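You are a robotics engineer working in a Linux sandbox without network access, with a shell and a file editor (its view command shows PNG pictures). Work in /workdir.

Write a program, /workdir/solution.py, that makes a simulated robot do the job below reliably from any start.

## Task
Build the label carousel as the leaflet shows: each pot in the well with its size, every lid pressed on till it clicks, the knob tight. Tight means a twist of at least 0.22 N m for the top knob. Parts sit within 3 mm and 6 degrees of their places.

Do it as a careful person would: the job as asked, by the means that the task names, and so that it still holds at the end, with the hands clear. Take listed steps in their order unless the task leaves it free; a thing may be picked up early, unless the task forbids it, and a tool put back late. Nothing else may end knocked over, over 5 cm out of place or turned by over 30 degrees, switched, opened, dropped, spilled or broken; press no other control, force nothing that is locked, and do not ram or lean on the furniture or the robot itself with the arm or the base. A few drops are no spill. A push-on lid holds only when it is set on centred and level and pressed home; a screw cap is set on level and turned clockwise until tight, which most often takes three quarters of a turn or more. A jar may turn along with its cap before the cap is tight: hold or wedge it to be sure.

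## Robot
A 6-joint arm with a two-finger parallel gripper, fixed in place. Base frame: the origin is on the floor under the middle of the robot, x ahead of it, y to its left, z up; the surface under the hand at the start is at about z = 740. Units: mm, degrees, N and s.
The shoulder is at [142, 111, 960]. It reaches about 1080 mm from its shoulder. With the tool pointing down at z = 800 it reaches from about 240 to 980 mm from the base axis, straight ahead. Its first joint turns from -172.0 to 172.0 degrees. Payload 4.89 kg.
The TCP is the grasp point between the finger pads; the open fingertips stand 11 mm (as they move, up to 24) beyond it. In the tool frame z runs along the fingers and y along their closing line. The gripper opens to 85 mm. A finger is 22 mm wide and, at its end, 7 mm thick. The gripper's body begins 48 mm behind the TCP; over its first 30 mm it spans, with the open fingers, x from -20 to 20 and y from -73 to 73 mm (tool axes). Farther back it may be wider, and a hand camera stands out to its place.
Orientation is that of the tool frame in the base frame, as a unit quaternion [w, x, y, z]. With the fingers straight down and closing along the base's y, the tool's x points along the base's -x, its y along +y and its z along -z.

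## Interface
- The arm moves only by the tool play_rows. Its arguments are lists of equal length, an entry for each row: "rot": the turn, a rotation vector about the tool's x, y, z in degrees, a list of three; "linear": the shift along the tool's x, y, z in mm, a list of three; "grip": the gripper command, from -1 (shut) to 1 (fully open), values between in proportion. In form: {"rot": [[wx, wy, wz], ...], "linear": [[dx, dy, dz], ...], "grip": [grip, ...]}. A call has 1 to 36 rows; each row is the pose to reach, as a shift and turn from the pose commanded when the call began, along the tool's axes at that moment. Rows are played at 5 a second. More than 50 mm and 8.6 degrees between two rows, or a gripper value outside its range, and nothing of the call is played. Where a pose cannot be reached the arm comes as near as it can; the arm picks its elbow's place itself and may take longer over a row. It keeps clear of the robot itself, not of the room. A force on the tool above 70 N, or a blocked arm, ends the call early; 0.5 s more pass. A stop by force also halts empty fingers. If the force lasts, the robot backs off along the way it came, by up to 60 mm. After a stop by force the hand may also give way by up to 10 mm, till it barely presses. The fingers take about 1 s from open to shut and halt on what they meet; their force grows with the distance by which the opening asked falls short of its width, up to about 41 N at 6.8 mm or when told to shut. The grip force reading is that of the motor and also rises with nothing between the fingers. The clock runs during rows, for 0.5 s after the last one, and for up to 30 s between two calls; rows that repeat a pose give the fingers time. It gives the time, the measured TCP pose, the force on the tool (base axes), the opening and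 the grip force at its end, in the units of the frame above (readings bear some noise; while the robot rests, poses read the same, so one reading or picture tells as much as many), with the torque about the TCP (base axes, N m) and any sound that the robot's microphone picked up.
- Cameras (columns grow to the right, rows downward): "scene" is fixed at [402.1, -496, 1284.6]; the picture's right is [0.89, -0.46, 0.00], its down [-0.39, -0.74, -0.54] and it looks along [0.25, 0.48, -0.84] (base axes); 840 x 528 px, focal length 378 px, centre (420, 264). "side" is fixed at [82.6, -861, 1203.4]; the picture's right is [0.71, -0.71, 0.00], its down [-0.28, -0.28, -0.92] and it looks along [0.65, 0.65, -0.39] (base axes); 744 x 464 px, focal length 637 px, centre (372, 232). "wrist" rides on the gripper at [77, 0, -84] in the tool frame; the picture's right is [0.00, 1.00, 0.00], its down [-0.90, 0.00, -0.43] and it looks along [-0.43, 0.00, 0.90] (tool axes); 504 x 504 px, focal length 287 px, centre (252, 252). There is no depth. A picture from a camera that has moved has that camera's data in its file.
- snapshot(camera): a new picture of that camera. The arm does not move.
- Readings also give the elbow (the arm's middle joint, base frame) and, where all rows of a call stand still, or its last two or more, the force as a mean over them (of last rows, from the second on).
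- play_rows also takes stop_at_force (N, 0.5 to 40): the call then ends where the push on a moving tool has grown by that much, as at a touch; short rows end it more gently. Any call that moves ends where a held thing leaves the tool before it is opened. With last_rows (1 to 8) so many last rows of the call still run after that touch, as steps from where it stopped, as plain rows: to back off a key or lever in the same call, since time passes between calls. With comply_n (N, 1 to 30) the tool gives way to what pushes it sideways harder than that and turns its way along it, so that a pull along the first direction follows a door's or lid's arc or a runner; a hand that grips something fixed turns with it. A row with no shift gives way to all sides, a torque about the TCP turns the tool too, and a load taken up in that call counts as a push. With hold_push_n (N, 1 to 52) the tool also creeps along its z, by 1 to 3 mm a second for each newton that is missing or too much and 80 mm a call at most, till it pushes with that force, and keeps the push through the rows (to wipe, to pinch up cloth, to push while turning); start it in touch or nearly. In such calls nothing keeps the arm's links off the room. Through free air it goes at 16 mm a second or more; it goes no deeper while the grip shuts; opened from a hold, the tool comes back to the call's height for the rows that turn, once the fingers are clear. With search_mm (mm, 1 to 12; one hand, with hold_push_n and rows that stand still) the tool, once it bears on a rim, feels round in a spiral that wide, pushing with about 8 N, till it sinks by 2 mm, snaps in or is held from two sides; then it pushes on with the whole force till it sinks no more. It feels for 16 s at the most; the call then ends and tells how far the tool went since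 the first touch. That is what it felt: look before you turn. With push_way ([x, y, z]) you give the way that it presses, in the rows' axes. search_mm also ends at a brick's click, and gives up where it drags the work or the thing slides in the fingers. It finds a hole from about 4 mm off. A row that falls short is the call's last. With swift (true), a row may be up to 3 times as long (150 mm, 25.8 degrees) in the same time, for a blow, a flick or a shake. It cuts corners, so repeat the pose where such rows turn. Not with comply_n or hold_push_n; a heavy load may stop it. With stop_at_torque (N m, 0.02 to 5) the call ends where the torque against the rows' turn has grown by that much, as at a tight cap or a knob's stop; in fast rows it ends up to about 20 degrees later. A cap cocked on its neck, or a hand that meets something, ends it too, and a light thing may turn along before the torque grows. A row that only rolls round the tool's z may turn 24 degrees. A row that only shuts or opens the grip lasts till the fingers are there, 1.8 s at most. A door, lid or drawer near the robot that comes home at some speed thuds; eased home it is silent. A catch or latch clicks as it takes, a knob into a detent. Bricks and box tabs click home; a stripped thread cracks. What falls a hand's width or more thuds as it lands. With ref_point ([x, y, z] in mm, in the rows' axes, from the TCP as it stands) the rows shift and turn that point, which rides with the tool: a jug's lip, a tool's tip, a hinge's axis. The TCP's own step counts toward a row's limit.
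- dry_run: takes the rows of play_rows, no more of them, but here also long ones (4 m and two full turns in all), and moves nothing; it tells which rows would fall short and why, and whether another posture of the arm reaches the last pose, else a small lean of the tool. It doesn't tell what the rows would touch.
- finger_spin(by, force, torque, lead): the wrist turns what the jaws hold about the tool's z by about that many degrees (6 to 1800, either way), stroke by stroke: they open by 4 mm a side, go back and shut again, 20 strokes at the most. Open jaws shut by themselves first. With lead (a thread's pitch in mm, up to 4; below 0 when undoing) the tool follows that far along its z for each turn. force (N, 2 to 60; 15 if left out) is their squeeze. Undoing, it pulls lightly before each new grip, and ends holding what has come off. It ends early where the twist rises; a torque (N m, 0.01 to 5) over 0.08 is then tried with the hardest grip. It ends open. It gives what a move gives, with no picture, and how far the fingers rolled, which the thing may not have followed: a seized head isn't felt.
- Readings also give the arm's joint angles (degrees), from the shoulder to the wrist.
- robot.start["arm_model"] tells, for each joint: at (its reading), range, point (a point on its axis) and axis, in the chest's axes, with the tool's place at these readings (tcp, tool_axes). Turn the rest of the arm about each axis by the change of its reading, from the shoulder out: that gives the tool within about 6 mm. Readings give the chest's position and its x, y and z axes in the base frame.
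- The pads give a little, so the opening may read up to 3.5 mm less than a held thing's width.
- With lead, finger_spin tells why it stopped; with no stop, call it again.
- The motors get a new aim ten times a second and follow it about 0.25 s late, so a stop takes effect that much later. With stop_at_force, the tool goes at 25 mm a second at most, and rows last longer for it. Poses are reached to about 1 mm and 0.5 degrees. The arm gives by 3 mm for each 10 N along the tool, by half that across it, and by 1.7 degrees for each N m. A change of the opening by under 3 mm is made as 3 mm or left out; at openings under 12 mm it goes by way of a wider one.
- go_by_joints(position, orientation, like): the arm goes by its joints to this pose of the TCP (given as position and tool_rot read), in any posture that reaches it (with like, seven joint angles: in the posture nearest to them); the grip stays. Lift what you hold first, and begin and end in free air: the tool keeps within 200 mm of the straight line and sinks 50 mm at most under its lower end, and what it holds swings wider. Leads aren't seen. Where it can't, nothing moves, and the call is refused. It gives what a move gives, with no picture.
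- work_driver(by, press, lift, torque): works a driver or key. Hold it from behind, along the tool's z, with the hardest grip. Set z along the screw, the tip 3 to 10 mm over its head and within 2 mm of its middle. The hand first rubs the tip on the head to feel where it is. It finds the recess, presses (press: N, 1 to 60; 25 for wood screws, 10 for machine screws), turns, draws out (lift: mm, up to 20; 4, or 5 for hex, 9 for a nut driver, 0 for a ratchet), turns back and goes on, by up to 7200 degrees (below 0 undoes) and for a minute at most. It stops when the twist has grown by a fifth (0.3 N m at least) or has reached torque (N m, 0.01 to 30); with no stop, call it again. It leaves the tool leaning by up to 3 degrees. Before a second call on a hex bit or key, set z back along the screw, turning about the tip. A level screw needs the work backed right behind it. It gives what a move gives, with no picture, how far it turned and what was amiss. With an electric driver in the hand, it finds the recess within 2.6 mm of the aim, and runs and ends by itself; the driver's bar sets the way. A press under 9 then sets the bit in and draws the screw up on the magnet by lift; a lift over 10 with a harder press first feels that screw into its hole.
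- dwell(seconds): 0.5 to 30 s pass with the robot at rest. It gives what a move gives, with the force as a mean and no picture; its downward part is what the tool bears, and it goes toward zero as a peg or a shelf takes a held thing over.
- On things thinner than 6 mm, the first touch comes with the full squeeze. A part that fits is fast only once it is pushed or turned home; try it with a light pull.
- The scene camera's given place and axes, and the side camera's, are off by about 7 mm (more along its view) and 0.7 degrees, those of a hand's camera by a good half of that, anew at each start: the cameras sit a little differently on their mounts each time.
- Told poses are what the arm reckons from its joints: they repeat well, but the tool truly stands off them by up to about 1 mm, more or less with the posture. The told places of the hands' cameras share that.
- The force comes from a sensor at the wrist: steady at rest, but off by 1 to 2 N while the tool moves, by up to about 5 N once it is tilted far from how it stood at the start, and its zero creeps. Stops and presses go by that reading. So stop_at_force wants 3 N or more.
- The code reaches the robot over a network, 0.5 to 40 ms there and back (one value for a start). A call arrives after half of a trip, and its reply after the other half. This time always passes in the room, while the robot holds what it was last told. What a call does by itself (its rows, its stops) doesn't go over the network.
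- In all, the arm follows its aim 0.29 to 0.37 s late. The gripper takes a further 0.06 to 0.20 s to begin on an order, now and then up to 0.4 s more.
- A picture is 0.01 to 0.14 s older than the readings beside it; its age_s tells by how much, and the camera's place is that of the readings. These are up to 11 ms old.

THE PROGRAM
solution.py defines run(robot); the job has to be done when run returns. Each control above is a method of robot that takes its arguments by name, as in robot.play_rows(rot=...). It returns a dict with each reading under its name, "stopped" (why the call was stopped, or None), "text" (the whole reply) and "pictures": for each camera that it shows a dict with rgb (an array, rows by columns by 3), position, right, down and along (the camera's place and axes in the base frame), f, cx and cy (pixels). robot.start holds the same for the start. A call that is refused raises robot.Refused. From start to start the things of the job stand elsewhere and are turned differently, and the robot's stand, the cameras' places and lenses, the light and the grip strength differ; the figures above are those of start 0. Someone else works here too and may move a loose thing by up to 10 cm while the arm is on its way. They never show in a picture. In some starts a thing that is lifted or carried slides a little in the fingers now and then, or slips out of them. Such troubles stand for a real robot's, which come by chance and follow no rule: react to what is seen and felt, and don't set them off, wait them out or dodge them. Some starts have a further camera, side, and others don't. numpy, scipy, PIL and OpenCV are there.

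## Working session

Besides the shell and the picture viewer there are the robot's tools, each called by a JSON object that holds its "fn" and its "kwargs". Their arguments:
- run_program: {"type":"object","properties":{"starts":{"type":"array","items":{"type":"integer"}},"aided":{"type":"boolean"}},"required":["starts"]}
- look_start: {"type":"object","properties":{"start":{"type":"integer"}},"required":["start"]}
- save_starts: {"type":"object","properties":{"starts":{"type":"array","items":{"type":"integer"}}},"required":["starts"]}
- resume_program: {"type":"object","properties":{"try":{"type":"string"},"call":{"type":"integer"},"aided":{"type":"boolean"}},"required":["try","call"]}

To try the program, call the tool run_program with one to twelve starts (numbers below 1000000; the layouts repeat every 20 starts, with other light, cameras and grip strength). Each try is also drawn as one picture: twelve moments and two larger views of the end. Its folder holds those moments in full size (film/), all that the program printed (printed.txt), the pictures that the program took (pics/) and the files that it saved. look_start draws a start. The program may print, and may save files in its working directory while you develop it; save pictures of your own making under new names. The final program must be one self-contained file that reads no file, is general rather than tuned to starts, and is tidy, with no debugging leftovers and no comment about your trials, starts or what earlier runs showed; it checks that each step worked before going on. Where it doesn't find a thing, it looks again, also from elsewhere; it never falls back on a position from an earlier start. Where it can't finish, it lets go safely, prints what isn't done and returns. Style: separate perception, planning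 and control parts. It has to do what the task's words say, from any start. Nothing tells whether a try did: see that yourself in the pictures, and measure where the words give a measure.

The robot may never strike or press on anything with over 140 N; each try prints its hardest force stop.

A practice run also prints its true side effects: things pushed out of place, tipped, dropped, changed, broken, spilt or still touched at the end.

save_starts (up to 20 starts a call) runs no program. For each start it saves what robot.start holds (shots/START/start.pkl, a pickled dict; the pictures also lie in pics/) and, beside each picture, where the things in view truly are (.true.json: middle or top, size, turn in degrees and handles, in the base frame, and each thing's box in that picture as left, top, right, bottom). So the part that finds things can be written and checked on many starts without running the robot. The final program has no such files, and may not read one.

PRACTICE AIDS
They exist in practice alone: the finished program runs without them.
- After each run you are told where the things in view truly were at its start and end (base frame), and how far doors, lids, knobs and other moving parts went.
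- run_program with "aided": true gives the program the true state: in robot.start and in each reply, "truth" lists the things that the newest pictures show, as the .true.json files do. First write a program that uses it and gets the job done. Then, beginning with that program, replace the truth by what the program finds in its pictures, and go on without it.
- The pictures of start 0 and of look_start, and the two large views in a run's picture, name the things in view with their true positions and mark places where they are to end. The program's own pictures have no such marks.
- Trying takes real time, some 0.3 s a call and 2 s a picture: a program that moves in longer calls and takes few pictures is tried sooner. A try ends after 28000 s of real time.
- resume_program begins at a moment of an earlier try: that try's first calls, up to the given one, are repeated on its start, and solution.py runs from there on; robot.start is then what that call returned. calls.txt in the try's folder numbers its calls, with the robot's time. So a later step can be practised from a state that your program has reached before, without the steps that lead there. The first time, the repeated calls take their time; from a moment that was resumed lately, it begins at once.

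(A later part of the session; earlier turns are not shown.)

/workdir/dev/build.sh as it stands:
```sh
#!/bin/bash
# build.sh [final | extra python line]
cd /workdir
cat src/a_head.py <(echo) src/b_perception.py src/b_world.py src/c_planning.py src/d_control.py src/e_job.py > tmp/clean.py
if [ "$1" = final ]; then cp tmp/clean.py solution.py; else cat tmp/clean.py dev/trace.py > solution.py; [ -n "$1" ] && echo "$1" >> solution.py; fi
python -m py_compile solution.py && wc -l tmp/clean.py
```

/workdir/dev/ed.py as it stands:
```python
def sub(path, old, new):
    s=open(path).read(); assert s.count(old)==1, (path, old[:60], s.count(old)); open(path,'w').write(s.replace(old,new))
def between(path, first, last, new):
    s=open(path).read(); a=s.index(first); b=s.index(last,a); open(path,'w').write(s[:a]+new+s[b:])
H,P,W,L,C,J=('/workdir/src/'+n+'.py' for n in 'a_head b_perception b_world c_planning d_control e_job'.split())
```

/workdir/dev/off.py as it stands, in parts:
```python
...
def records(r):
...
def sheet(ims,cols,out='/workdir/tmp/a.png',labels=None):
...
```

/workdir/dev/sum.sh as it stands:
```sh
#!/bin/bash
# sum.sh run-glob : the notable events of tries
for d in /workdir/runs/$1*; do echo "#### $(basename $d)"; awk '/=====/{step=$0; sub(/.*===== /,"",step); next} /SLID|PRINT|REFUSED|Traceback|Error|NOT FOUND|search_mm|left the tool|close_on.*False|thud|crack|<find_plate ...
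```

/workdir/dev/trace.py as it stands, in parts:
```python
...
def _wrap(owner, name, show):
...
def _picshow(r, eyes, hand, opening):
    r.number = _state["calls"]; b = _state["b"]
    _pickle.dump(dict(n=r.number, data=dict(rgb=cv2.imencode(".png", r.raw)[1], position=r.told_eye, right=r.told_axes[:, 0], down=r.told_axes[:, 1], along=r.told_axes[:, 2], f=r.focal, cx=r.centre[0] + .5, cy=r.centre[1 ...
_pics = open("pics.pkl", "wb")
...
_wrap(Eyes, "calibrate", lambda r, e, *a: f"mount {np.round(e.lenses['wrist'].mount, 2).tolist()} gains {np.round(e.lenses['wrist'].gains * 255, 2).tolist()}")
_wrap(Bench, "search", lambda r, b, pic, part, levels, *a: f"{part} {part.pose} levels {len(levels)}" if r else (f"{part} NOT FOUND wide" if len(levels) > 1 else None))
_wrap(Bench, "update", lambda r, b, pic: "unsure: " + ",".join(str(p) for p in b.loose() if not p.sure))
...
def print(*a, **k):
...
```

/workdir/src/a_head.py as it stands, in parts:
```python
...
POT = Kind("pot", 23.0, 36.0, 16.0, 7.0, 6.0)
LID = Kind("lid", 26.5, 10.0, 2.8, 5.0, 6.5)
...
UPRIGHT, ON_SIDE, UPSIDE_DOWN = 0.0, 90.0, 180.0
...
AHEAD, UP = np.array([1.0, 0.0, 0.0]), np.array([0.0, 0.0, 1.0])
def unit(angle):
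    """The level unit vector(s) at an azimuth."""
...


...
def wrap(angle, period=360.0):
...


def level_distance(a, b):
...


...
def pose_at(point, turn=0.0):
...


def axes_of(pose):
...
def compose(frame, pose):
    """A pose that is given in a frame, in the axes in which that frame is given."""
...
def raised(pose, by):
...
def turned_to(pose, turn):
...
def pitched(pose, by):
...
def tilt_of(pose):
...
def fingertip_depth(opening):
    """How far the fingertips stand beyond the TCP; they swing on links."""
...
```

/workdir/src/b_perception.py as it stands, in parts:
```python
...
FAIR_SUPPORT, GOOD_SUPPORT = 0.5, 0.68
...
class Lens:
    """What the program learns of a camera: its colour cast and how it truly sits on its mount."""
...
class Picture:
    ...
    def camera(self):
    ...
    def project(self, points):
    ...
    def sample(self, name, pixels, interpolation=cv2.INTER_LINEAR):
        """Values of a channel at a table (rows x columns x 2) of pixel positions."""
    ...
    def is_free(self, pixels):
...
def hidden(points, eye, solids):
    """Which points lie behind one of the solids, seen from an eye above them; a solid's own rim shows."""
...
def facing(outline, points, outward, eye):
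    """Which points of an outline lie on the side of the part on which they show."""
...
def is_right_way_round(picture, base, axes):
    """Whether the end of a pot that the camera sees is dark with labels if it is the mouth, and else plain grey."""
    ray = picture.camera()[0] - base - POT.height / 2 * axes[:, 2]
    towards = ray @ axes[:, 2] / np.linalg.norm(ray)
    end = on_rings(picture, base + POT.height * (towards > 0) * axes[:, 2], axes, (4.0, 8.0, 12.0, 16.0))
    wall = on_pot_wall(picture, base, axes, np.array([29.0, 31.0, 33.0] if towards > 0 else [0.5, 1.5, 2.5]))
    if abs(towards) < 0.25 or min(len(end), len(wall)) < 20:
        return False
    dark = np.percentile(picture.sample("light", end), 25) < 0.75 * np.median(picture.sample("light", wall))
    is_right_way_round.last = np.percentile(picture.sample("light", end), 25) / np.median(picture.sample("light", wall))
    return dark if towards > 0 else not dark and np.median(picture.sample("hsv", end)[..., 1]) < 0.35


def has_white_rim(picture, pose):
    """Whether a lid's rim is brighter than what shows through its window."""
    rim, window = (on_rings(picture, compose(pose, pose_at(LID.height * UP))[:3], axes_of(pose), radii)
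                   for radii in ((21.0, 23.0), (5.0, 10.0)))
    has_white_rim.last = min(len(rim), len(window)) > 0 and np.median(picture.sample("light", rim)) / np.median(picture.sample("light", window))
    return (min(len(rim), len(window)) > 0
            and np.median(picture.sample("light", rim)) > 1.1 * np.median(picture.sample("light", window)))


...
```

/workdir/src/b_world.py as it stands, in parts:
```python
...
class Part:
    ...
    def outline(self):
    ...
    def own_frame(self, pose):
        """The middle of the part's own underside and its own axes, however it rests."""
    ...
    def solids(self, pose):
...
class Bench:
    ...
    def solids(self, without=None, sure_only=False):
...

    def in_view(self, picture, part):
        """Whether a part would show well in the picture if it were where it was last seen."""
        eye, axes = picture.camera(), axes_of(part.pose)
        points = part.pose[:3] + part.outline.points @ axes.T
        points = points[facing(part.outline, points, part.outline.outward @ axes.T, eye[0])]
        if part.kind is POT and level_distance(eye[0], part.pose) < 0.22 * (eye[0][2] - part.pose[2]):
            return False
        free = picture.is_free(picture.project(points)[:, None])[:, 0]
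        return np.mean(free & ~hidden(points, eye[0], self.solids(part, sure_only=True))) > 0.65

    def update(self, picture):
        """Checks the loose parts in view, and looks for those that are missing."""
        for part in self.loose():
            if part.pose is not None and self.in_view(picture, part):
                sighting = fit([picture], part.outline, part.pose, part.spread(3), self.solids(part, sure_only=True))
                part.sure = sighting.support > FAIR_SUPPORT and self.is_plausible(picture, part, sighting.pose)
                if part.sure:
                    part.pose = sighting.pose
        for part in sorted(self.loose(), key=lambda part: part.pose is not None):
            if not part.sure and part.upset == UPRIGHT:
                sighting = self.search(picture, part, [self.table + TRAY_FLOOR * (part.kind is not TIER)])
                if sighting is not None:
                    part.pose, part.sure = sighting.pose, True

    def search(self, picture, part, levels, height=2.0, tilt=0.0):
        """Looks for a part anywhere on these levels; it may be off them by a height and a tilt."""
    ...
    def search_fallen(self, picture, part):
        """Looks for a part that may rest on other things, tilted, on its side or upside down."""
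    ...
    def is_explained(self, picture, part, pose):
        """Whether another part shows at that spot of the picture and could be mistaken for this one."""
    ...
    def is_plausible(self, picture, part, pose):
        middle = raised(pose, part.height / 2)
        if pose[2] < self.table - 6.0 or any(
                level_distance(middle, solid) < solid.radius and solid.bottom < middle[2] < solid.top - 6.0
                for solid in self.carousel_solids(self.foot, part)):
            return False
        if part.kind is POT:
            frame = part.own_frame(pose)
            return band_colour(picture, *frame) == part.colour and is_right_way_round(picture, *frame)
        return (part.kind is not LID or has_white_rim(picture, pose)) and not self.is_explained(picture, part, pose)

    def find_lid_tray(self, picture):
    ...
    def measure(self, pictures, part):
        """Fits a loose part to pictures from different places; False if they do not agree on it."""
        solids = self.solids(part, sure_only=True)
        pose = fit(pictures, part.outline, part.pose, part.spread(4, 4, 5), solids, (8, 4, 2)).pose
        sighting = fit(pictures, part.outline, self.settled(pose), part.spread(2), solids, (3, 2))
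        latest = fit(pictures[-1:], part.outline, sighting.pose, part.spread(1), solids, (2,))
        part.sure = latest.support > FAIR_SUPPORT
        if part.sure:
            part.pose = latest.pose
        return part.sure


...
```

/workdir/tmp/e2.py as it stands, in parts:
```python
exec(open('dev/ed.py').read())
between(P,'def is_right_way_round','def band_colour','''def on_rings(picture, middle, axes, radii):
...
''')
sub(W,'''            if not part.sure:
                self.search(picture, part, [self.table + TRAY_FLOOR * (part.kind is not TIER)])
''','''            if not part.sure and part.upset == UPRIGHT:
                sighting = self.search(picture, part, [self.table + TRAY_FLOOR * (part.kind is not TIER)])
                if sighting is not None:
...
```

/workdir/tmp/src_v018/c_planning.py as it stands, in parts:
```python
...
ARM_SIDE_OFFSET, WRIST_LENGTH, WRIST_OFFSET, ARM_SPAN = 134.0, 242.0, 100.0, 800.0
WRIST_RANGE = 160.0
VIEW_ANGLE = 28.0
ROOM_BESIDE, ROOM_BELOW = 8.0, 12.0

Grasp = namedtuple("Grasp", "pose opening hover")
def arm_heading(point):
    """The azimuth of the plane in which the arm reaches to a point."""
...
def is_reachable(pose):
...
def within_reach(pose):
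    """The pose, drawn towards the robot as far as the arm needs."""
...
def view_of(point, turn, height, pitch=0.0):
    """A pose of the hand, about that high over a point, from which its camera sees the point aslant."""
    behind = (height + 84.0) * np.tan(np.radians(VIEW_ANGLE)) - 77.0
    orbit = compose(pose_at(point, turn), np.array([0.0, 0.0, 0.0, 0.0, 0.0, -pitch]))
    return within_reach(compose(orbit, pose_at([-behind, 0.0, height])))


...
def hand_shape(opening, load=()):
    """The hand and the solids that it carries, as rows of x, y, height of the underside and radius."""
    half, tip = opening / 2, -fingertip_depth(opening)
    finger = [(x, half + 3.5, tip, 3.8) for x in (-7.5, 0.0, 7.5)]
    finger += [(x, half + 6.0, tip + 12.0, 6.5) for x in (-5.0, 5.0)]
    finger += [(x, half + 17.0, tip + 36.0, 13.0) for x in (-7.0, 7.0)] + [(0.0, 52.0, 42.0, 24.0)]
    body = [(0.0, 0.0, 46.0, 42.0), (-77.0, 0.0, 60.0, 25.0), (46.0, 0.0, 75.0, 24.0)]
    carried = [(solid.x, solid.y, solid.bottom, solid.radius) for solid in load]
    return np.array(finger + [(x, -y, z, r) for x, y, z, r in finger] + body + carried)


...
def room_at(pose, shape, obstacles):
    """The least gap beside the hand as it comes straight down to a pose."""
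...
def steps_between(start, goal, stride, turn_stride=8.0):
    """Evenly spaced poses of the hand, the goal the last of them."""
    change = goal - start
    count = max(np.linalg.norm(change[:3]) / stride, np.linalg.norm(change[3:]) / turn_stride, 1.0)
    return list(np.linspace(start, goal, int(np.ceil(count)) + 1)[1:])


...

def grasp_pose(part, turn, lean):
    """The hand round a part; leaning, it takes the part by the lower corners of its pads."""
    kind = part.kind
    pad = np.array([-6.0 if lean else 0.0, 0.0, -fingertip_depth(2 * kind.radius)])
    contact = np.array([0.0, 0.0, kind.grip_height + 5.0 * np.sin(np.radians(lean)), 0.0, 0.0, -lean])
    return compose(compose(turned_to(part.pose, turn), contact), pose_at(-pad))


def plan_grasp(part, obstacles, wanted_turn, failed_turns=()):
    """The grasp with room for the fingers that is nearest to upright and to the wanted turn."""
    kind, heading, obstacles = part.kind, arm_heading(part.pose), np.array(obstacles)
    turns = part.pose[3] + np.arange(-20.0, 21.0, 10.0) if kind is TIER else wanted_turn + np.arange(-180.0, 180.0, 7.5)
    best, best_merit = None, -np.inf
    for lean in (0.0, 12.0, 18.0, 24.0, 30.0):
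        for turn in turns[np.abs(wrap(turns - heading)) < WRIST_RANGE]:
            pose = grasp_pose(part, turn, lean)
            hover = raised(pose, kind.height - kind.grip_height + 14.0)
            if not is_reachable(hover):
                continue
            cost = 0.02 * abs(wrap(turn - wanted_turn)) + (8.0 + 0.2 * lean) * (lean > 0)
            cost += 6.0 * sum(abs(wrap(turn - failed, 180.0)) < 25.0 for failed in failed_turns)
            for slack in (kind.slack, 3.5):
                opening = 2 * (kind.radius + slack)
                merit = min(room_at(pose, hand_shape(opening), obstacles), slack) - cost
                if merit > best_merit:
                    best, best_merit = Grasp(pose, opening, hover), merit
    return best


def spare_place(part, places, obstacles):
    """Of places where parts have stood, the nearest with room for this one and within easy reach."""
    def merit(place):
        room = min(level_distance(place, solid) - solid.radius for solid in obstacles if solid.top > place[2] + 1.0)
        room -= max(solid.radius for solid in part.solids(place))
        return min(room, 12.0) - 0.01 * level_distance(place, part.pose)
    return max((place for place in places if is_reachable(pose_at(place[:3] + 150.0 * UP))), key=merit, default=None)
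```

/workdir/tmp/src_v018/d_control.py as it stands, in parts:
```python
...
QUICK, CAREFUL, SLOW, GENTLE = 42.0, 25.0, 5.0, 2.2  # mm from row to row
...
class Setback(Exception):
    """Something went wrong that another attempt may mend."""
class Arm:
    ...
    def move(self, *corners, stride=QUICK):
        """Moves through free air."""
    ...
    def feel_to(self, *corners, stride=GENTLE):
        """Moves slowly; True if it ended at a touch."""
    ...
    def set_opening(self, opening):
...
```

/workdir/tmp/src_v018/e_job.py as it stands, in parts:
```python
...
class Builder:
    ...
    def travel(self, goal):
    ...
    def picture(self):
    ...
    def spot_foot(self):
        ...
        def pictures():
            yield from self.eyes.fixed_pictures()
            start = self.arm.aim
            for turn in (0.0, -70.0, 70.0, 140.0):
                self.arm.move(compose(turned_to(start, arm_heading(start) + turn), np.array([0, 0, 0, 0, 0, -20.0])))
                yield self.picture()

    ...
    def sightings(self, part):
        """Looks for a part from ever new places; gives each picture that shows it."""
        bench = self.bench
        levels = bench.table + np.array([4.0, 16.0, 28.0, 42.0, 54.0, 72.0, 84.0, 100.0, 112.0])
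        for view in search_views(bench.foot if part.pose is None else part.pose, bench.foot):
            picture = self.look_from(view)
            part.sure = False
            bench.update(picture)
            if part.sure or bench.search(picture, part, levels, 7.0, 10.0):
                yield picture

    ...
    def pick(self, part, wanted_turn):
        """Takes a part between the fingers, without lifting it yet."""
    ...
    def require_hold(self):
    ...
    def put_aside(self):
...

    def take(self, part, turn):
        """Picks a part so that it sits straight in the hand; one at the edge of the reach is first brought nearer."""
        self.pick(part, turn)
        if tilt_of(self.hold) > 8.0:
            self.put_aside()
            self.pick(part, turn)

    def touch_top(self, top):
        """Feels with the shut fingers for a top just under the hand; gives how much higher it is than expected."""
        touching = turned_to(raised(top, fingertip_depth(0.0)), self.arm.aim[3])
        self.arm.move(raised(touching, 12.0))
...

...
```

View /workdir/tmp/a.png

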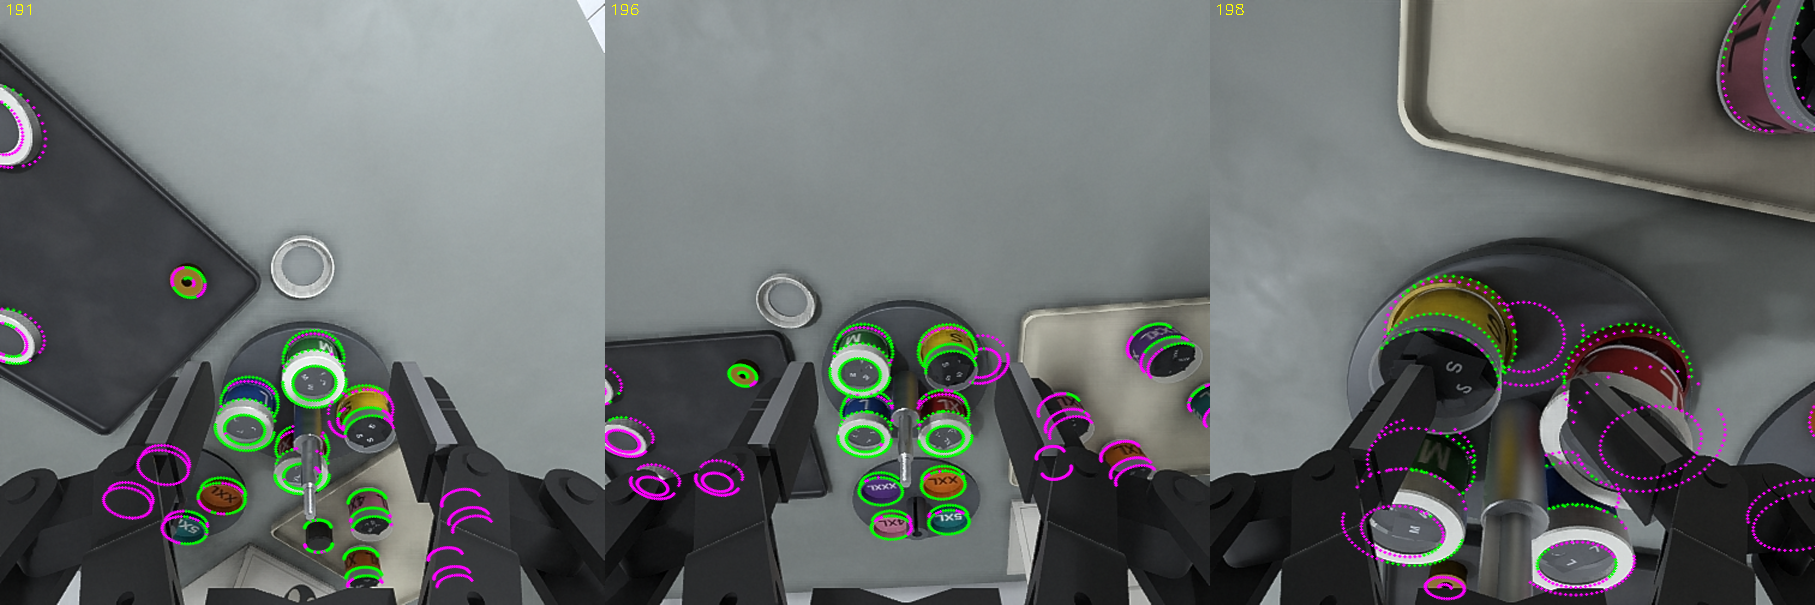

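```bash
cd /workdir && cat runs/01[457]_*/log.txt | grep -o "plan_grasp [a-z]* .*room [-0-9.]*" | awk '{print $NF, $2, $3}' | sort -n | head -12; cat > tmp/e3.py <<'E'
exec(open('dev/ed.py').read())
sub(P,'''    if abs(towards) < 0.25 or min(len(end), len(wall)) < 20:
        return False
''','''    if abs(towards) < 0.25 or min(len(end), len(wall)) < 20:
        return axes[2, 2] > 0.7
''')
sub(P,'''    is_right_way_round.last = np.percentile(picture.sample("light", end), 25) / np.median(picture.sample("light", wall))
''','')
sub(P,'''and else plain grey."""''','''and else plain grey.

    Where neither end shows, only an upright pot is believed in.
    """''')
sub(P,'''    has_white_rim.last = min(len(rim), len(window)) > 0 and np.median(picture.sample("light", rim)) / np.median(picture.sample("light", window))
''','')
sub(P,'> 1.1 * np.median','> 1.03 * np.median')
between(W,'    def in_view','    def update','''    def shown_share(self, picture, part, pose):
        """How much of its outline a part at this pose would show in the picture."""
        eye, axes = picture.camera()[0], axes_of(pose)
        points = pose[:3] + part.outline.points @ axes.T
        points = points[facing(part.outline, points, part.outline.outward @ axes.T, eye)]
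        if len(points) == 0:
            return 0.0
        free = picture.is_free(picture.project(points)[:, None])[:, 0]
        return np.mean(free & ~hidden(points, eye, self.solids(part, sure_only=True)))

    def in_view(self, picture, part):
        """Whether a part would show well in the picture if it were where it was last seen."""
        eye = picture.camera()[0]
        if part.kind is POT and level_distance(eye, part.pose) < 0.22 * (eye[2] - part.pose[2]):
            return False
        return self.shown_share(picture, part, part.pose) > 0.65

''')
sub(W,'''        return (part.kind is not LID or has_white_rim(picture, pose)) and not self.is_explained(picture, part, pose)
''','''        if part.kind is LID and not has_white_rim(picture, pose):
            return False
        return self.shown_share(picture, part, pose) > 0.4 and not self.is_explained(picture, part, pose)
''')
sub(W,'''        part.sure = latest.support > FAIR_SUPPORT
''','''        part.sure = latest.support > FAIR_SUPPORT and (
            part.kind is not POT or is_right_way_round(pictures[-1], *part.own_frame(latest.pose)))
''')
# ---------------- planning
sub(L,'''    orbit = compose(pose_at(point, turn), np.array([0.0, 0.0, 0.0, 0.0, 0.0, -pitch]))
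    return within_reach(compose(orbit, pose_at([-behind, 0.0, height])))''','''    return within_reach(compose(pitched(pose_at(point, turn), -pitch), pose_at([-behind, 0.0, height])))''')
sub(L,'''    carried = [''','''    wrist = [(-160.0, 0.0, WRIST_LENGTH, 140.0), (55.0, 0.0, WRIST_LENGTH, 140.0), (40.0, 0.0, 130.0, 45.0)]
    carried = [''')
sub(L,'+ body + carried)','+ body + wrist + carried)')
sub(L,'''np.linalg.norm(change[3:]) / turn_stride, 1.0)''','''(abs(change[3]) + tilt_of(change)) / turn_stride, 1.0)''')
between(L,'def grasp_pose','def spare_place','''def grasp_pose(part, turn, lean):
    """The hand round a part; leaning, it takes the part by the lower corners of its pads."""
    kind = part.kind
    pad = np.array([-6.0 if lean else 0.0, 0.0, -fingertip_depth(2 * kind.radius)])
    contact = pitched(pose_at((kind.grip_height + 5.0 * np.sin(np.radians(lean))) * UP), -lean)
    return compose(compose(turned_to(part.pose, turn), contact), pose_at(-pad))


def plan_grasp(part, obstacles, wanted_turn, failed_turns=()):
    """The grasp with room for the fingers that is nearest to the wanted turn and lean, or None.

    The hand stands upright if it can, but leans far to take a lid that it has to turn over.
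    """
    kind, heading, obstacles = part.kind, arm_heading(part.pose), np.array(obstacles)
    leans = (0.0, 12.0, 18.0, 24.0, 30.0)
    if part.upset:
        wanted_turn = part.pose[3] if part.has_turn else heading
        leans = (45.0, 38.0, 0.0) if kind is LID else leans
    turns = part.pose[3] + np.arange(-20.0, 21.0, 10.0) if part.has_turn else wanted_turn + np.arange(-180.0, 180.0, 7.5)
    best, best_merit = None, -np.inf
    for lean in leans:
        for turn in turns[np.abs(wrap(turns - heading)) < (WRIST_RANGE if lean <= 30.0 else 80.0)]:
            pose = grasp_pose(part, turn, lean)
            hover = raised(pose, part.height - kind.grip_height + 14.0)
            if not is_reachable(hover):
                continue
            cost = 0.02 * abs(wrap(turn - wanted_turn)) + (8.0 + 0.2 * abs(lean - leans[0])) * (lean != leans[0])
            cost += 6.0 * sum(abs(wrap(turn - failed, 180.0)) < 25.0 for failed in failed_turns)
            for slack in (kind.slack, 3.5):
                opening = 2 * (kind.radius + slack)
                room = room_at(pose, hand_shape(opening), obstacles)
                if room > LEAST_ROOM and min(room, slack) - cost > best_merit:
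                    best, best_merit = Grasp(pose, opening, hover), min(room, slack) - cost
    return best


def plan_tipping(part, hold, places, obstacles):
    """The pose of the hand that stands a fallen part on its edge, past the point from which it drops towards upright.

    It is the one with the most room of those that the arm reaches at the places, or None.
    """
    kind, obstacles = part.kind, np.array(obstacles)
    middle = compose(hold, pose_at(part.height / 2 * UP))[:3]
    shape = np.vstack([hand_shape(2 * (kind.radius + kind.slack)), [*middle, kind.radius + 12.0]])
    best, best_merit = None, 0.0
    for place in places:
        on_edge = place[:3] + np.hypot(kind.radius, kind.height / 2) * UP
        for turn in arm_heading(place) + np.outer((1, -1), np.arange(45.0, 106.0, 15.0)).ravel():
            pose = compose(pitched(pose_at(on_edge, turn), 70.0 if kind is LID else 62.0), pose_at(-middle))
            beside = min(level_distance(place, solid) - solid[2] for solid in obstacles) - kind.radius - 12.0
            merit = min(room_at(pose, shape, obstacles), beside, 40.0) / (1.0 + level_distance(place, part.pose) / 1000.0)
            if merit > best_merit and is_reachable(raised(pose, 100.0)):
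                best, best_merit = pose, merit
    return best


def places_in_front(foot):
    """Spots of the table between the robot and the kit."""
    return [compose(foot, pose_at([-135.0, y, 0.0])) for y in (-300.0, -220.0, -140.0, 140.0, 220.0, 300.0)]


''')
sub(L,'''    shape = np.vstack([hand_shape(2 * (kind.radius + kind.slack)), [*middle, kind.radius + 12.0]])
''','''    shape = hand_shape(2 * (kind.radius + kind.slack))
''')
sub(L,'ROOM_BESIDE, ROOM_BELOW = 8.0, 12.0','ROOM_BESIDE, ROOM_BELOW, LEAST_ROOM = 8.0, 12.0, -2.5')
# ---------------- job
sub(J,'self.arm.move(compose(turned_to(start, arm_heading(start) + turn), np.array([0, 0, 0, 0, 0, -20.0])))','self.arm.move(pitched(turned_to(start, arm_heading(start) + turn), -20.0))')
sub(J,'''        levels = bench.table + np.array([4.0, 16.0, 28.0, 42.0, 54.0, 72.0, 84.0, 100.0, 112.0])
''','')
sub(J,'''            if part.sure or bench.search(picture, part, levels, 7.0, 10.0):
''','''            if not part.sure:
                bench.search_fallen(picture, part)
            if part.sure:
''')
between(J,'    def take(self','    def touch_top','''    def tip_over(self):
        """Lets a fallen part down on its edge, so that it drops towards upright."""
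        arm, bench, part = self.arm, self.bench, self.held
        pose = plan_tipping(part, self.hold, self.vacated + places_in_front(bench.foot), bench.obstacles(part))
        if pose is None:
            raise Setback(f"there is no room to turn the {part} over")
        self.travel(raised(pose, 15.0))
        self.require_hold()
        if not arm.feel_to(raised(pose, -14.0)):
            raise Setback(f"there is nothing to set the {part} down on")
        middle = compose(compose(arm.pose, self.hold), pose_at(part.height / 2 * UP))
        self.held, part.pose, part.upset, part.sure = None, pose_at([*middle[:2], bench.table]), UPRIGHT, False
        arm.set_opening(2 * (part.kind.radius + part.kind.slack))
        arm.move(raised(arm.aim, 60.0), stride=CAREFUL)

    def take(self, part, turn):
        """Picks a part so that it sits straight in the hand.

        One that has fallen over is first stood up, and one at the edge of the reach is first brought nearer.
        """
        for _ in range(4):
            self.pick(part, turn)
            if part.upset:
                self.tip_over()
            elif tilt_of(self.hold) > 8.0:
                self.put_aside()
            else:
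                return
        raise Setback(f"the {part} could not be taken upright")

''')
sub('dev/trace.py','''_wrap(Bench, "search", lambda r, b, pic, part, levels, *a: f"{part} {part.pose} levels {len(levels)}" if r else (f"{part} NOT FOUND wide" if len(levels) > 1 else None))''','''_wrap(Bench, "search", lambda r, b, pic, part, levels, *a: f"{part} upset {part.upset} {r.pose} s{r.support:.2f} levels {len(levels)}" if r else None)
_wrap(Bench, "search_fallen", lambda r, b, pic, part: f"FALLEN {part} upset {part.upset} {part.pose}" if part.sure else f"{part} NOT FOUND wide")
_wrap(globals(), "plan_tipping", lambda r, part, hold, *a: f"TIP {part} upset {part.upset} hold {hold} -> {r}")''')
sub('dev/trace.py','tray=b.bench.lid_tray)','tray=b.bench.lid_tray, upsets=[p.upset for p in b.bench.parts])')
sub('dev/sum.sh','/SLID|','/SLID|FALLEN|TIP|')
E
python tmp/e3.py && dev/build.sh; sed -n '/DROPPED green/,+5p' runs/018_start25/log.txt | cut -c1-120; sed -n '60,70p' runs/018_start25/calls.txt | cut -c1-100; python - <<'E'
exec(open('/workdir/dev/off.py').read())
# table edge in front of the foot, per layout
ims=[]
for d in sorted(glob.glob('runs/017_*'))+sorted(glob.glob('runs/015_*')):
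    R=records(d); n=[n for n in R if R[n]['gains'] is not None][0]; foot=R[n]['foot']
    f=sorted(glob.glob(d+'/pics/*scene.png'))[0]; j=json.load(open(f[:-4]+'.json')); j['rgb']=cv2.imread(f)[...,::-1].copy()
    try: p=Picture(j,Lens())
    except Exception as e: print(j.keys()); break
    im=p.raw.copy()
    for pl in places_in_front(foot):
        for q in p.project(pl[:3]+30*unit(np.arange(0,360,20.))): cv2.circle(im,(int(q[0]),int(q[1])),1,(255,0,0),-1)
    c=p.project(foot[None,:3])[0]; im=cv2.getRectSubPix(im,(400,300),(float(c[0]),float(c[1]))); ims.append(im)
sheet(ims,5)
E
```

```text
4.0 lid at
4.3 lid at
4.4 lid at
4.8 lid at
4.9 lid at
4.9 lid at
4.9 lid at
4.9 lid at
4.9 lid at
4.9 lid at
5.0 lid at
5.0 lid at
1545 tmp/clean.py
[ 65  101.0] PRINT DROPPED green pot [413.2, 462.3, 855.5]
[ 65  101.0] PRINT green pot: the move was stopped (test drop)
[ 66  107.4]   play n4  [373.5 445.  909.6  88.2  -0.   -0.2] F [-0.37, -0.22, -0.7] Tz 0.0 gap 84.8 0.0
[ 67  107.4]   snap wrist
[ 67  107.4] fit <track_carousel> pics[67] [375.9 503.  739.9  88.2   0.    0. ] d[0.2 0.  0.  0.  0.  0. ] s0.84 (0.0s)
[ 68  108.9]   play n4  [412.7 414.7 890.2  88.2  -0.   -0.2] F [-0.17, 0.31, -0.56] Tz 0.01 gap 84.8 0.1
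60 95.9 s snapshot
61 98.8 s play_rows
62 101.0 s play_rows
63 101.0 s snapshot
64 104.6 s play_rows
65 105.9 s play_rows
66 107.4 s play_rows
67 107.4 s snapshot
68 108.9 s play_rows
69 109.0 s snapshot
70 114.4 s play_rows
```

View /workdir/tmp/a.png

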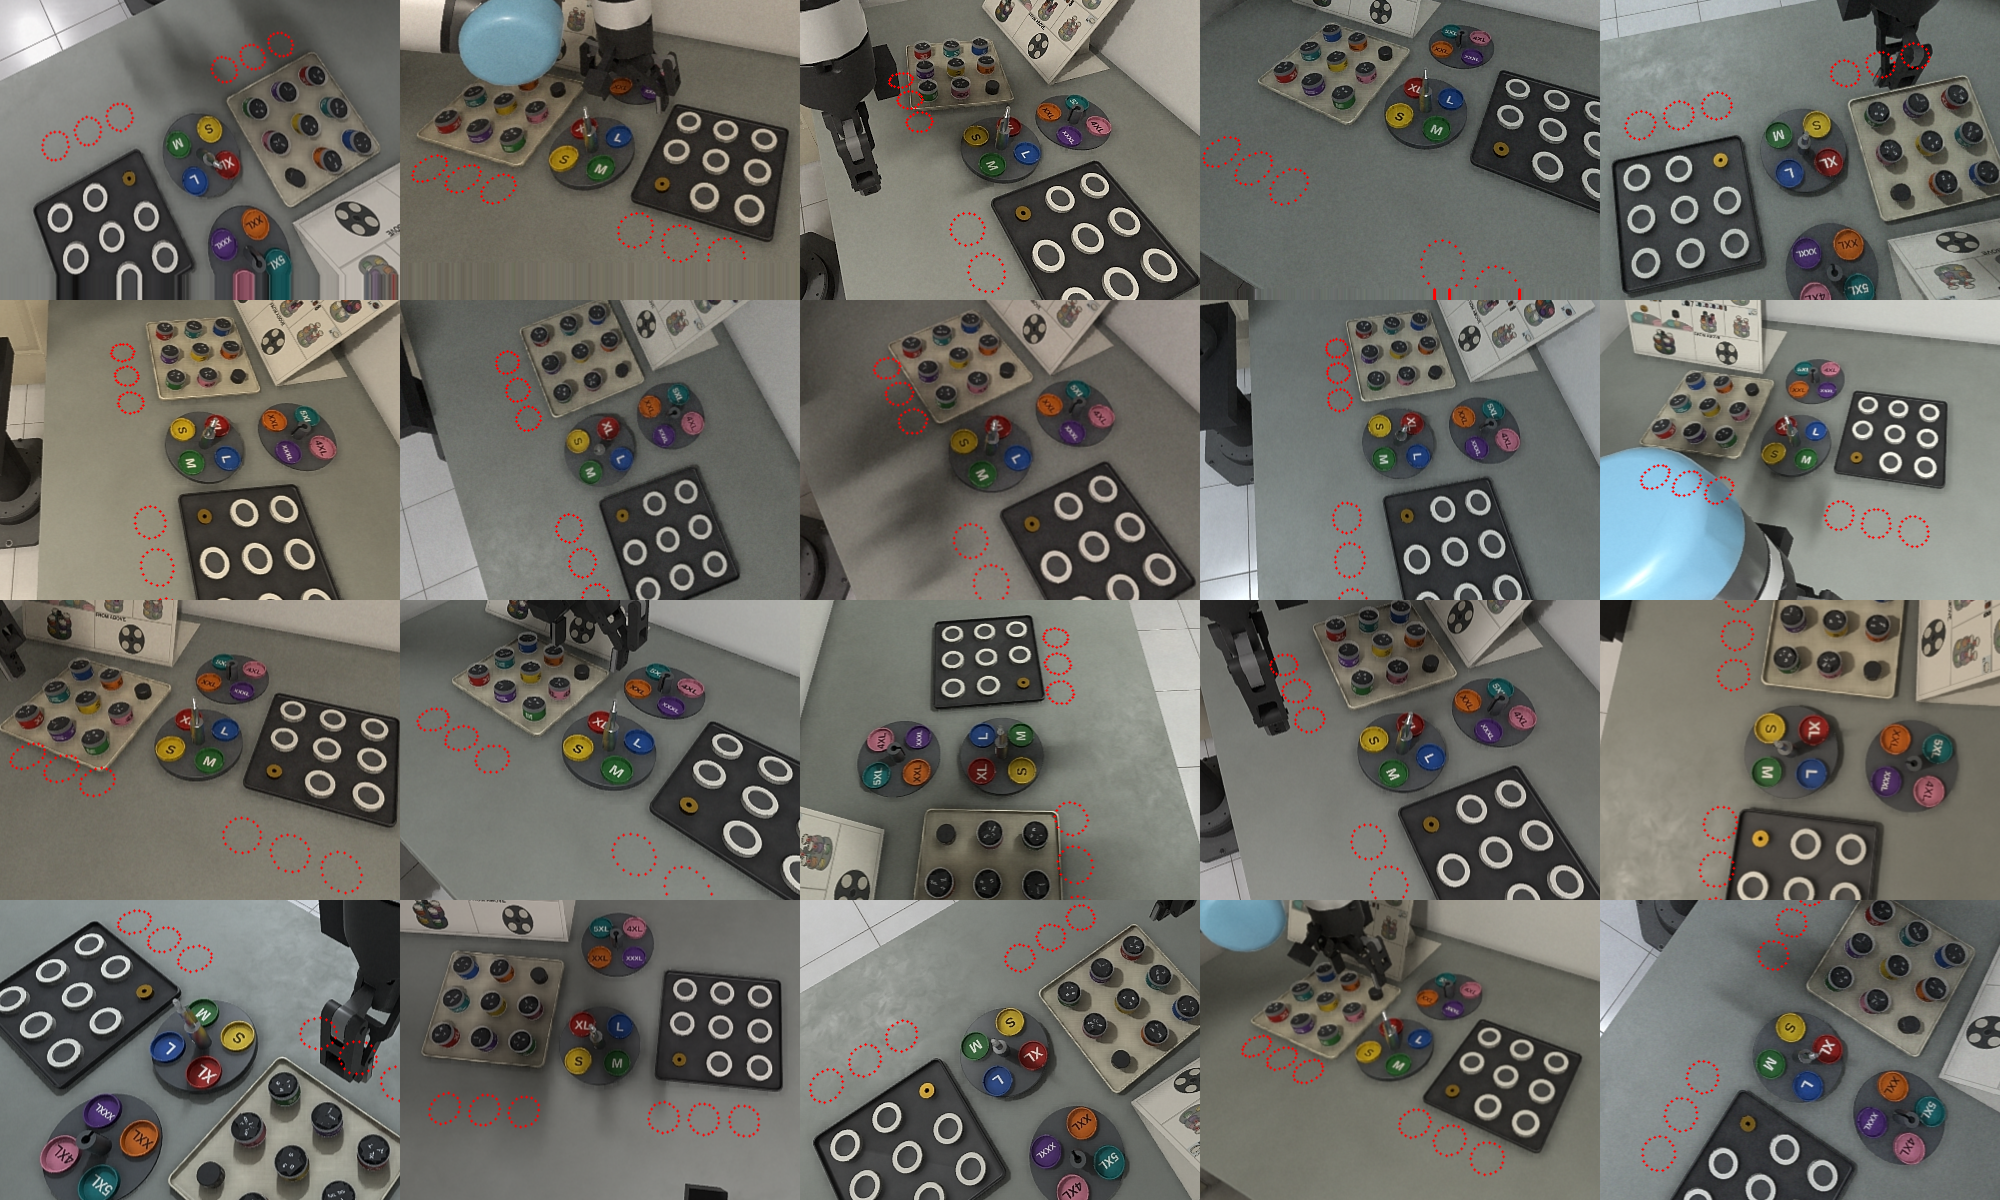

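```bash
cd /workdir && cat > tmp/e4.py <<'E'
exec(open('dev/ed.py').read())
between(L,'def plan_tipping','def spare_place','''def plan_tipping(part, hold, foot, obstacles):
    """The pose of the hand that stands a fallen part on its edge, past the point from which it drops towards upright.

    It is the one with the most room that the arm reaches on the table in front of the kit, or None.
    """
    kind, obstacles = part.kind, np.array(obstacles)
    middle = compose(hold, pose_at(part.height / 2 * UP))[:3]
    shape = hand_shape(2 * (kind.radius + kind.slack))
    best, best_room = None, 0.0
    for aside in (-120.0, 120.0, -200.0, 200.0, 0.0):
        place = compose(foot, pose_at([-155.0, aside, np.hypot(kind.radius, kind.height / 2)]))
        beside = min(level_distance(place, solid) - solid[2] for solid in obstacles) - kind.radius
        for turn in arm_heading(place) + np.outer((75.0, 60.0, 90.0, 45.0, 105.0), (1, -1)).ravel():
            pose = compose(pitched(turned_to(place, turn), 70.0 if kind is LID else 62.0), pose_at(-middle))
            room = min(room_at(pose, shape, obstacles), beside, 40.0)
            if room > best_room and is_reachable(raised(pose, 100.0)):
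                best, best_room = pose, room
    return best


''')
sub(J,'self.vacated + places_in_front(bench.foot), bench','bench.foot, bench')
E
python tmp/e4.py && dev/build.sh 'STOP_AFTER="green pot"'
```

```text
1540 tmp/clean.py
```

{"fn": "resume_program", "kwargs": {"try": "018_start25", "call": 66}}

```text
start 25: the program ran to its end; ended at 265 s after 88 calls; force stops 0; side effects: none; picture: runs/019_start25/film.png
truly, at the start (base frame, mm): carousel foot middle [375.0, 503.0, 804.0], turned -2.0 degrees; upper tier middle [382.0, 715.0, 762.0], turned 2.0 degrees; label pot middle [132.0, 534.0, 762.0], turned -22.0 degrees; label pot middle [209.0, 449.0, 762.0], turned 11.0 degrees; label pot middle [55.0, 619.0, 762.0], turned -4.0 degrees; label pot middle [45.0, 459.0, 762.0], turned -22.0 degrees; label pot middle [137.0, 614.0, 762.0], turned -8.0 degrees; label pot middle [127.0, 454.0, 762.0], turned 11.0 degrees; label pot middle [214.0, 529.0, 762.0], turned -19.0 degrees; label pot middle [50.0, 539.0, 762.0], turned 19.0 degrees; collar middle [550.0, 449.0, 748.0], turned 3.0 degrees; pot lid middle [632.0, 453.0, 749.0], turned -87.0 degrees; pot lid middle [714.0, 456.0, 749.0], turned -87.0 degrees; pot lid middle [546.0, 529.0, 749.0], turned -87.0 degrees; pot lid middle [628.0, 533.0, 749.0], turned -87.0 degrees; pot lid middle [710.0, 536.0, 749.0], turned -87.0 degrees
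truly, at the end (base frame, mm): carousel foot middle [375.0, 503.0, 804.0], turned -2.0 degrees; upper tier middle [382.0, 715.0, 762.0], turned 2.0 degrees; label pot middle [132.0, 534.0, 762.0], turned -22.0 degrees; label pot middle [414.0, 462.0, 772.0], turned -166.0 degrees; label pot middle [416.0, 541.0, 772.0], turned -4.0 degrees; label pot middle [45.0, 459.0, 762.0], turned -22.0 degrees; label pot middle [137.0, 614.0, 762.0], turned -8.0 degrees; label pot middle [127.0, 454.0, 762.0], turned 11.0 degrees; label pot middle [214.0, 529.0, 762.0], turned -19.0 degrees; label pot middle [50.0, 539.0, 762.0], turned 19.0 degrees; collar middle [550.0, 449.0, 748.0], turned 3.0 degrees; pot lid middle [632.0, 453.0, 749.0], turned -87.0 degrees; pot lid middle [714.0, 457.0, 749.0], turned -87.0 degrees; pot lid middle [546.0, 529.0, 749.0], turned -87.0 degrees; pot lid middle [628.0, 533.0, 749.0], turned -87.0 degrees; pot lid middle [710.0, 536.0, 749.0], turned -87.0 degrees
Stopped: trial ends. Not done: green pot, red pot, yellow pot, lid of the blue pot, lid of the green pot, lid of the red pot, lid of the yellow pot, upper tier, collar, knob, pink pot, purple pot, teal pot, orange pot, lid of the pink pot, lid of the purple pot, lid of the teal pot, lid of the orange pot.
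clock 264.5 calls 88 cpu 23
```

```bash
cd /workdir && sed -n '/===== green/,$p' runs/019_start25/log.txt | cut -c1-230 | grep -v "snap wrist" | head -70
```

```text
[ 58  205.7] ===== green pot
[ 59  208.3]   play n9  [373.9 455.  889.8  88.1   0.1  -0.1] F [-0.68, -0.09, -0.27] Tz 0.01 gap 60.5 0.0
[ 60  208.3] update unsure: green pot (0.3s)
[ 60  208.3] search green pot upset 90.0 [444.8 400.9 739.5 234.9   0.7   1.1] s0.95 levels 9 (0.6s)
[ 60  208.3] search_fallen FALLEN green pot upset 90.0 [444.8 400.9 739.5 234.9   0.7   1.1] (4.6s)
[ 60  208.3] plan_grasp green pot at [444.8 400.9 739.5 234.9   0.7   1.1] -> [ 445.6  400.5  777.1 -115.1    0.7    1.1] open 60.0 room 9.5 (0.0s)
[ 61  216.6]   play n15  [415.7 423.2 874.4 -29.    0.8   0.6] F [-0.9, 0.4, -0.4] Tz 0.01 gap 60.5 0.0
[ 62  220.3]   play n15  [ 445.6  400.5  821.  -115.     0.9    1.1] F [-0.16, 0.14, -0.71] Tz 0.02 gap 60.5 0.0
[ 63  220.3] fit <measure> pics[60, 63] [445.  401.  740.5 235.    0.7   0. ] d[ 0.2  0.   1.   0.1  0.1 -1.1] s0.94 (0.0s)
[ 63  220.3] fit <measure> pics[60, 63] [444.9 400.5 740.3 234.9   0.    0. ] d[-0.1 -0.5  0.  -0.   0.   0. ] s0.92 (0.0s)
[ 63  220.3] fit <measure> pics[63] [444.8 400.4 740.3 234.9   0.    0. ] d[-0.1 -0.1  0.   0.   0.   0. ] s0.91 (0.0s)
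[ 64  223.7]   play n13 {'stop_at_force': 4.0} [ 445.9  399.9  777.8 -115.     0.9    1.1] F [-0.31, 0.14, 0.01] Tz 0.0 gap 60.5 0.0
[ 65  225.8]   play n1  [ 445.8  399.8  777.9 -115.     0.9    1.1] F [-0.46, 0.29, 0.26] Tz 0.01 gap 45.2 24.0
[ 66  225.8] fit <close_on> pics[66] [446.  402.3 740.3 244.    0.    0. ] d[1.2 1.9 0.  9.  0.  0. ] s0.76 (0.0s)
[ 66  225.8] fit <pose_in_hand> pics[66] [ -1.7  -0.2 -39.    0.4   1.    0.3] d[ 0.7  0.5 -1.5  0.4 -0.3  0.8] s0.97 (0.0s)
[ 66  225.8] close_on green pot True hold [ -2.4  -0.8 -37.6  -0.    1.3  -0.5] (0.1s)
[ 66  225.8] plan_tipping TIP green pot upset 90.0 hold [ -2.4  -0.8 -37.6  -0.    1.3  -0.5] -> [500.5 334.  774.  -50.4  47.8  39.5] (0.0s)
[ 67  230.2]   play n18  [501.5 334.  788.8 -50.3  47.6  39.7] F [-4.43, 1.85, 0.5] Tz -0.29 gap 45.2 24.5
[ 68  233.1]   play n16 {'stop_at_force': 4.0} [500.9 333.9 769.3 -50.4  47.7  39.5] F [-4.2, 2.9, 0.5] Tz -0.2 gap 45.2 24.2 stopped in row 12: the force on the tool changed by as much as was asked; the commanded pose now lies on
[ 69  234.4]   play n1  [500.9 333.9 769.3 -50.3  47.6  39.7] F [-4.25, 2.63, 0.08] Tz -0.19 gap 59.9 0.1
[ 70  236.1]   play n5  [500.8 334.1 829.  -50.3  47.6  39.7] F [-4.18, 2.2, 0.7] Tz -0.18 gap 59.9 0.1
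[ 71  239.6]   play n14  [494.4 313.6 861.9  24.3  22.2  18.3] F [-2.3, 1.0, -0.1] Tz -0.09 gap 59.9 0.1
[ 72  243.1]   play n14  [489.7 296.6 890.   88.1   0.2   0.1] F [-0.36, -0.1, -0.43] Tz 0.0 gap 59.9 0.0
[ 73  243.1] search green pot upset 0.0 [495.9 333.6 743.1   0.    0.    0. ] s0.78 levels 1 (0.2s)
[ 73  243.1] update unsure:  (0.3s)
[ 73  243.1] plan_grasp green pot at [495.9 333.6 743.1   0.    0.    0. ] -> [495.9 333.6 780.6  88.1   0.    0. ] open 60.0 room 98.3 (0.1s)
[ 74  245.2]   play n5  [495.3 333.5 814.3  88.1   0.1  -0.1] F [-0.22, 0.97, -0.47] Tz 0.02 gap 59.9 0.0
[ 75  245.2] fit <measure> pics[73, 75] [495.9 335.  739.8   0.   -0.1   0.4] d[-0.   1.4 -3.3  0.  -0.1  0.4] s0.82 (0.0s)
[ 75  245.2] fit <measure> pics[73, 75] [496.  334.9 740.3   0.    0.    0. ] d[ 0.2 -0.1  0.   0.   0.   0. ] s0.81 (0.0s)
[ 75  245.2] fit <measure> pics[75] [496.  334.9 740.3   0.    0.    0. ] d[0. 0. 0. 0. 0. 0.] s0.83 (0.0s)
[ 76  248.1]   play n11 {'stop_at_force': 4.0} [495.9 334.9 778.   88.1   0.1  -0.2] F [0.16, -0.05, 0.07] Tz 0.02 gap 59.9 0.1
[ 77  249.6]   play n1  [496.  334.9 778.2  88.1   0.1  -0.2] F [0.34, -0.15, 0.3] Tz 0.03 gap 45.5 30.2
[ 78  249.6] fit <close_on> pics[78] [496.5 334.9 740.3   0.    0.    0. ] d[ 0.5 -0.1  0.   0.   0.   0. ] s0.93 (0.0s)
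[ 78  249.6] fit <pose_in_hand> pics[78] [ -0.9  -0.3 -36.3   0.    0.2   0.1] d[-0.8  0.   1.6  0.   0.1 -0. ] s0.93 (0.0s)
[ 78  249.6] close_on green pot True hold [ -0.1  -0.3 -38.    0.    0.2   0.1] (0.1s)
[ 79  253.3]   play n15  [413.8 462.  812.2  87.9   0.1  -0.2] F [-0.42, 0.6, -0.41] Tz 0.02 gap 45.5 30.4
[ 80  253.3] fit <pose_in_hand> pics[80] [ -0.9  -0.3 -35.9   0.    0.2  -0.3] d[ 0.  -0.   0.5  0.  -0.  -0.4] s0.88 (0.0s)
[ 80  253.3] fit <track_carousel> pics[80] [375.8 502.5 740.3  88.1   0.    0. ] d[ 0.1 -0.4  0.  -0.   0.   0. ] s0.80 (0.0s)
[ 81  256.8]   play n17 {'stop_at_force': 4.0} [413.8 462.2 792.1  88.1   0.1  -0.2] F [-0.9, 0.6, 0.3] Tz 0.03 gap 45.5 31.0 stopped in row 14: the force on the tool changed by as much as was asked; the commanded pose now lies on
[ 82  257.9]   play n2  [413.9 462.2 792.1  88.1   0.1  -0.2] F [-2.2, -1.1, 6.3] Tz 0.04 gap 45.5 30.8
[ 83  258.7]   play n1  [413.9 462.2 792.1  88.1   0.1  -0.2] F [-1.0, 0.5, 0.7] Tz 0.03 gap 45.5 30.3
[ 83  258.7] height_over -0.1 off [0.4 0.2] (0.0s)
[ 84  260.0]   play n1  [413.9 462.2 792.2  87.9   0.1  -0.2] F [-0.87, 0.43, 0.34] Tz 0.03 gap 60.5 0.1
[ 85  261.3]   play n3  [413.7 461.9 823.7  87.9   0.1  -0.2] F [-0.51, -0.02, -0.54] Tz -0.01 gap 60.5 0.0
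[ 86  262.6]   play n3  [413.3 446.6 844.9  87.9   0.1  -0.2] F [-0.75, -0.31, -0.46] Tz 0.01 gap 60.5 0.2
[ 87  262.6] fit <track_carousel> pics[87] [375.7 502.6 740.3  88.    0.    0. ] d[ 0.  -0.3  0.  -0.1  0.   0. ] s0.83 (0.0s)
[ 87  262.6] fit <inspect> pics[87] [413.8 460.8 754.4  88.1  -1.4   1. ] d[-0.2 -1.2  0.1  0.  -1.4  1. ] s1.00 (0.0s)
[ 87  262.6] fit <inspect> pics[87] [414.5 461.8 754.3  88.1   0.    0. ] d[0.7 1.  0.  0.  0.  0. ] s1.00 (0.0s)
[ 87  262.6] inspect green pot seat [-39.7 -40.1  14.   -0.    0.    0. ] off [-0.1 -0.5] (0.1s)
[ 87  262.6] PRINT Stopped: trial ends. Not done: green pot, red pot, yellow pot, lid of the blue pot, lid of the green pot, lid of the red pot, lid of the yellow pot, upper tier, collar, knob, pink pot, purple pot, teal pot, oran
[ 88  264.5]   play n6  [413.3 446.3 999.8  88.5   0.1  -0.1] F [-0.84, -0.48, 0.01] Tz 0.0 gap 60.5 0.1
```

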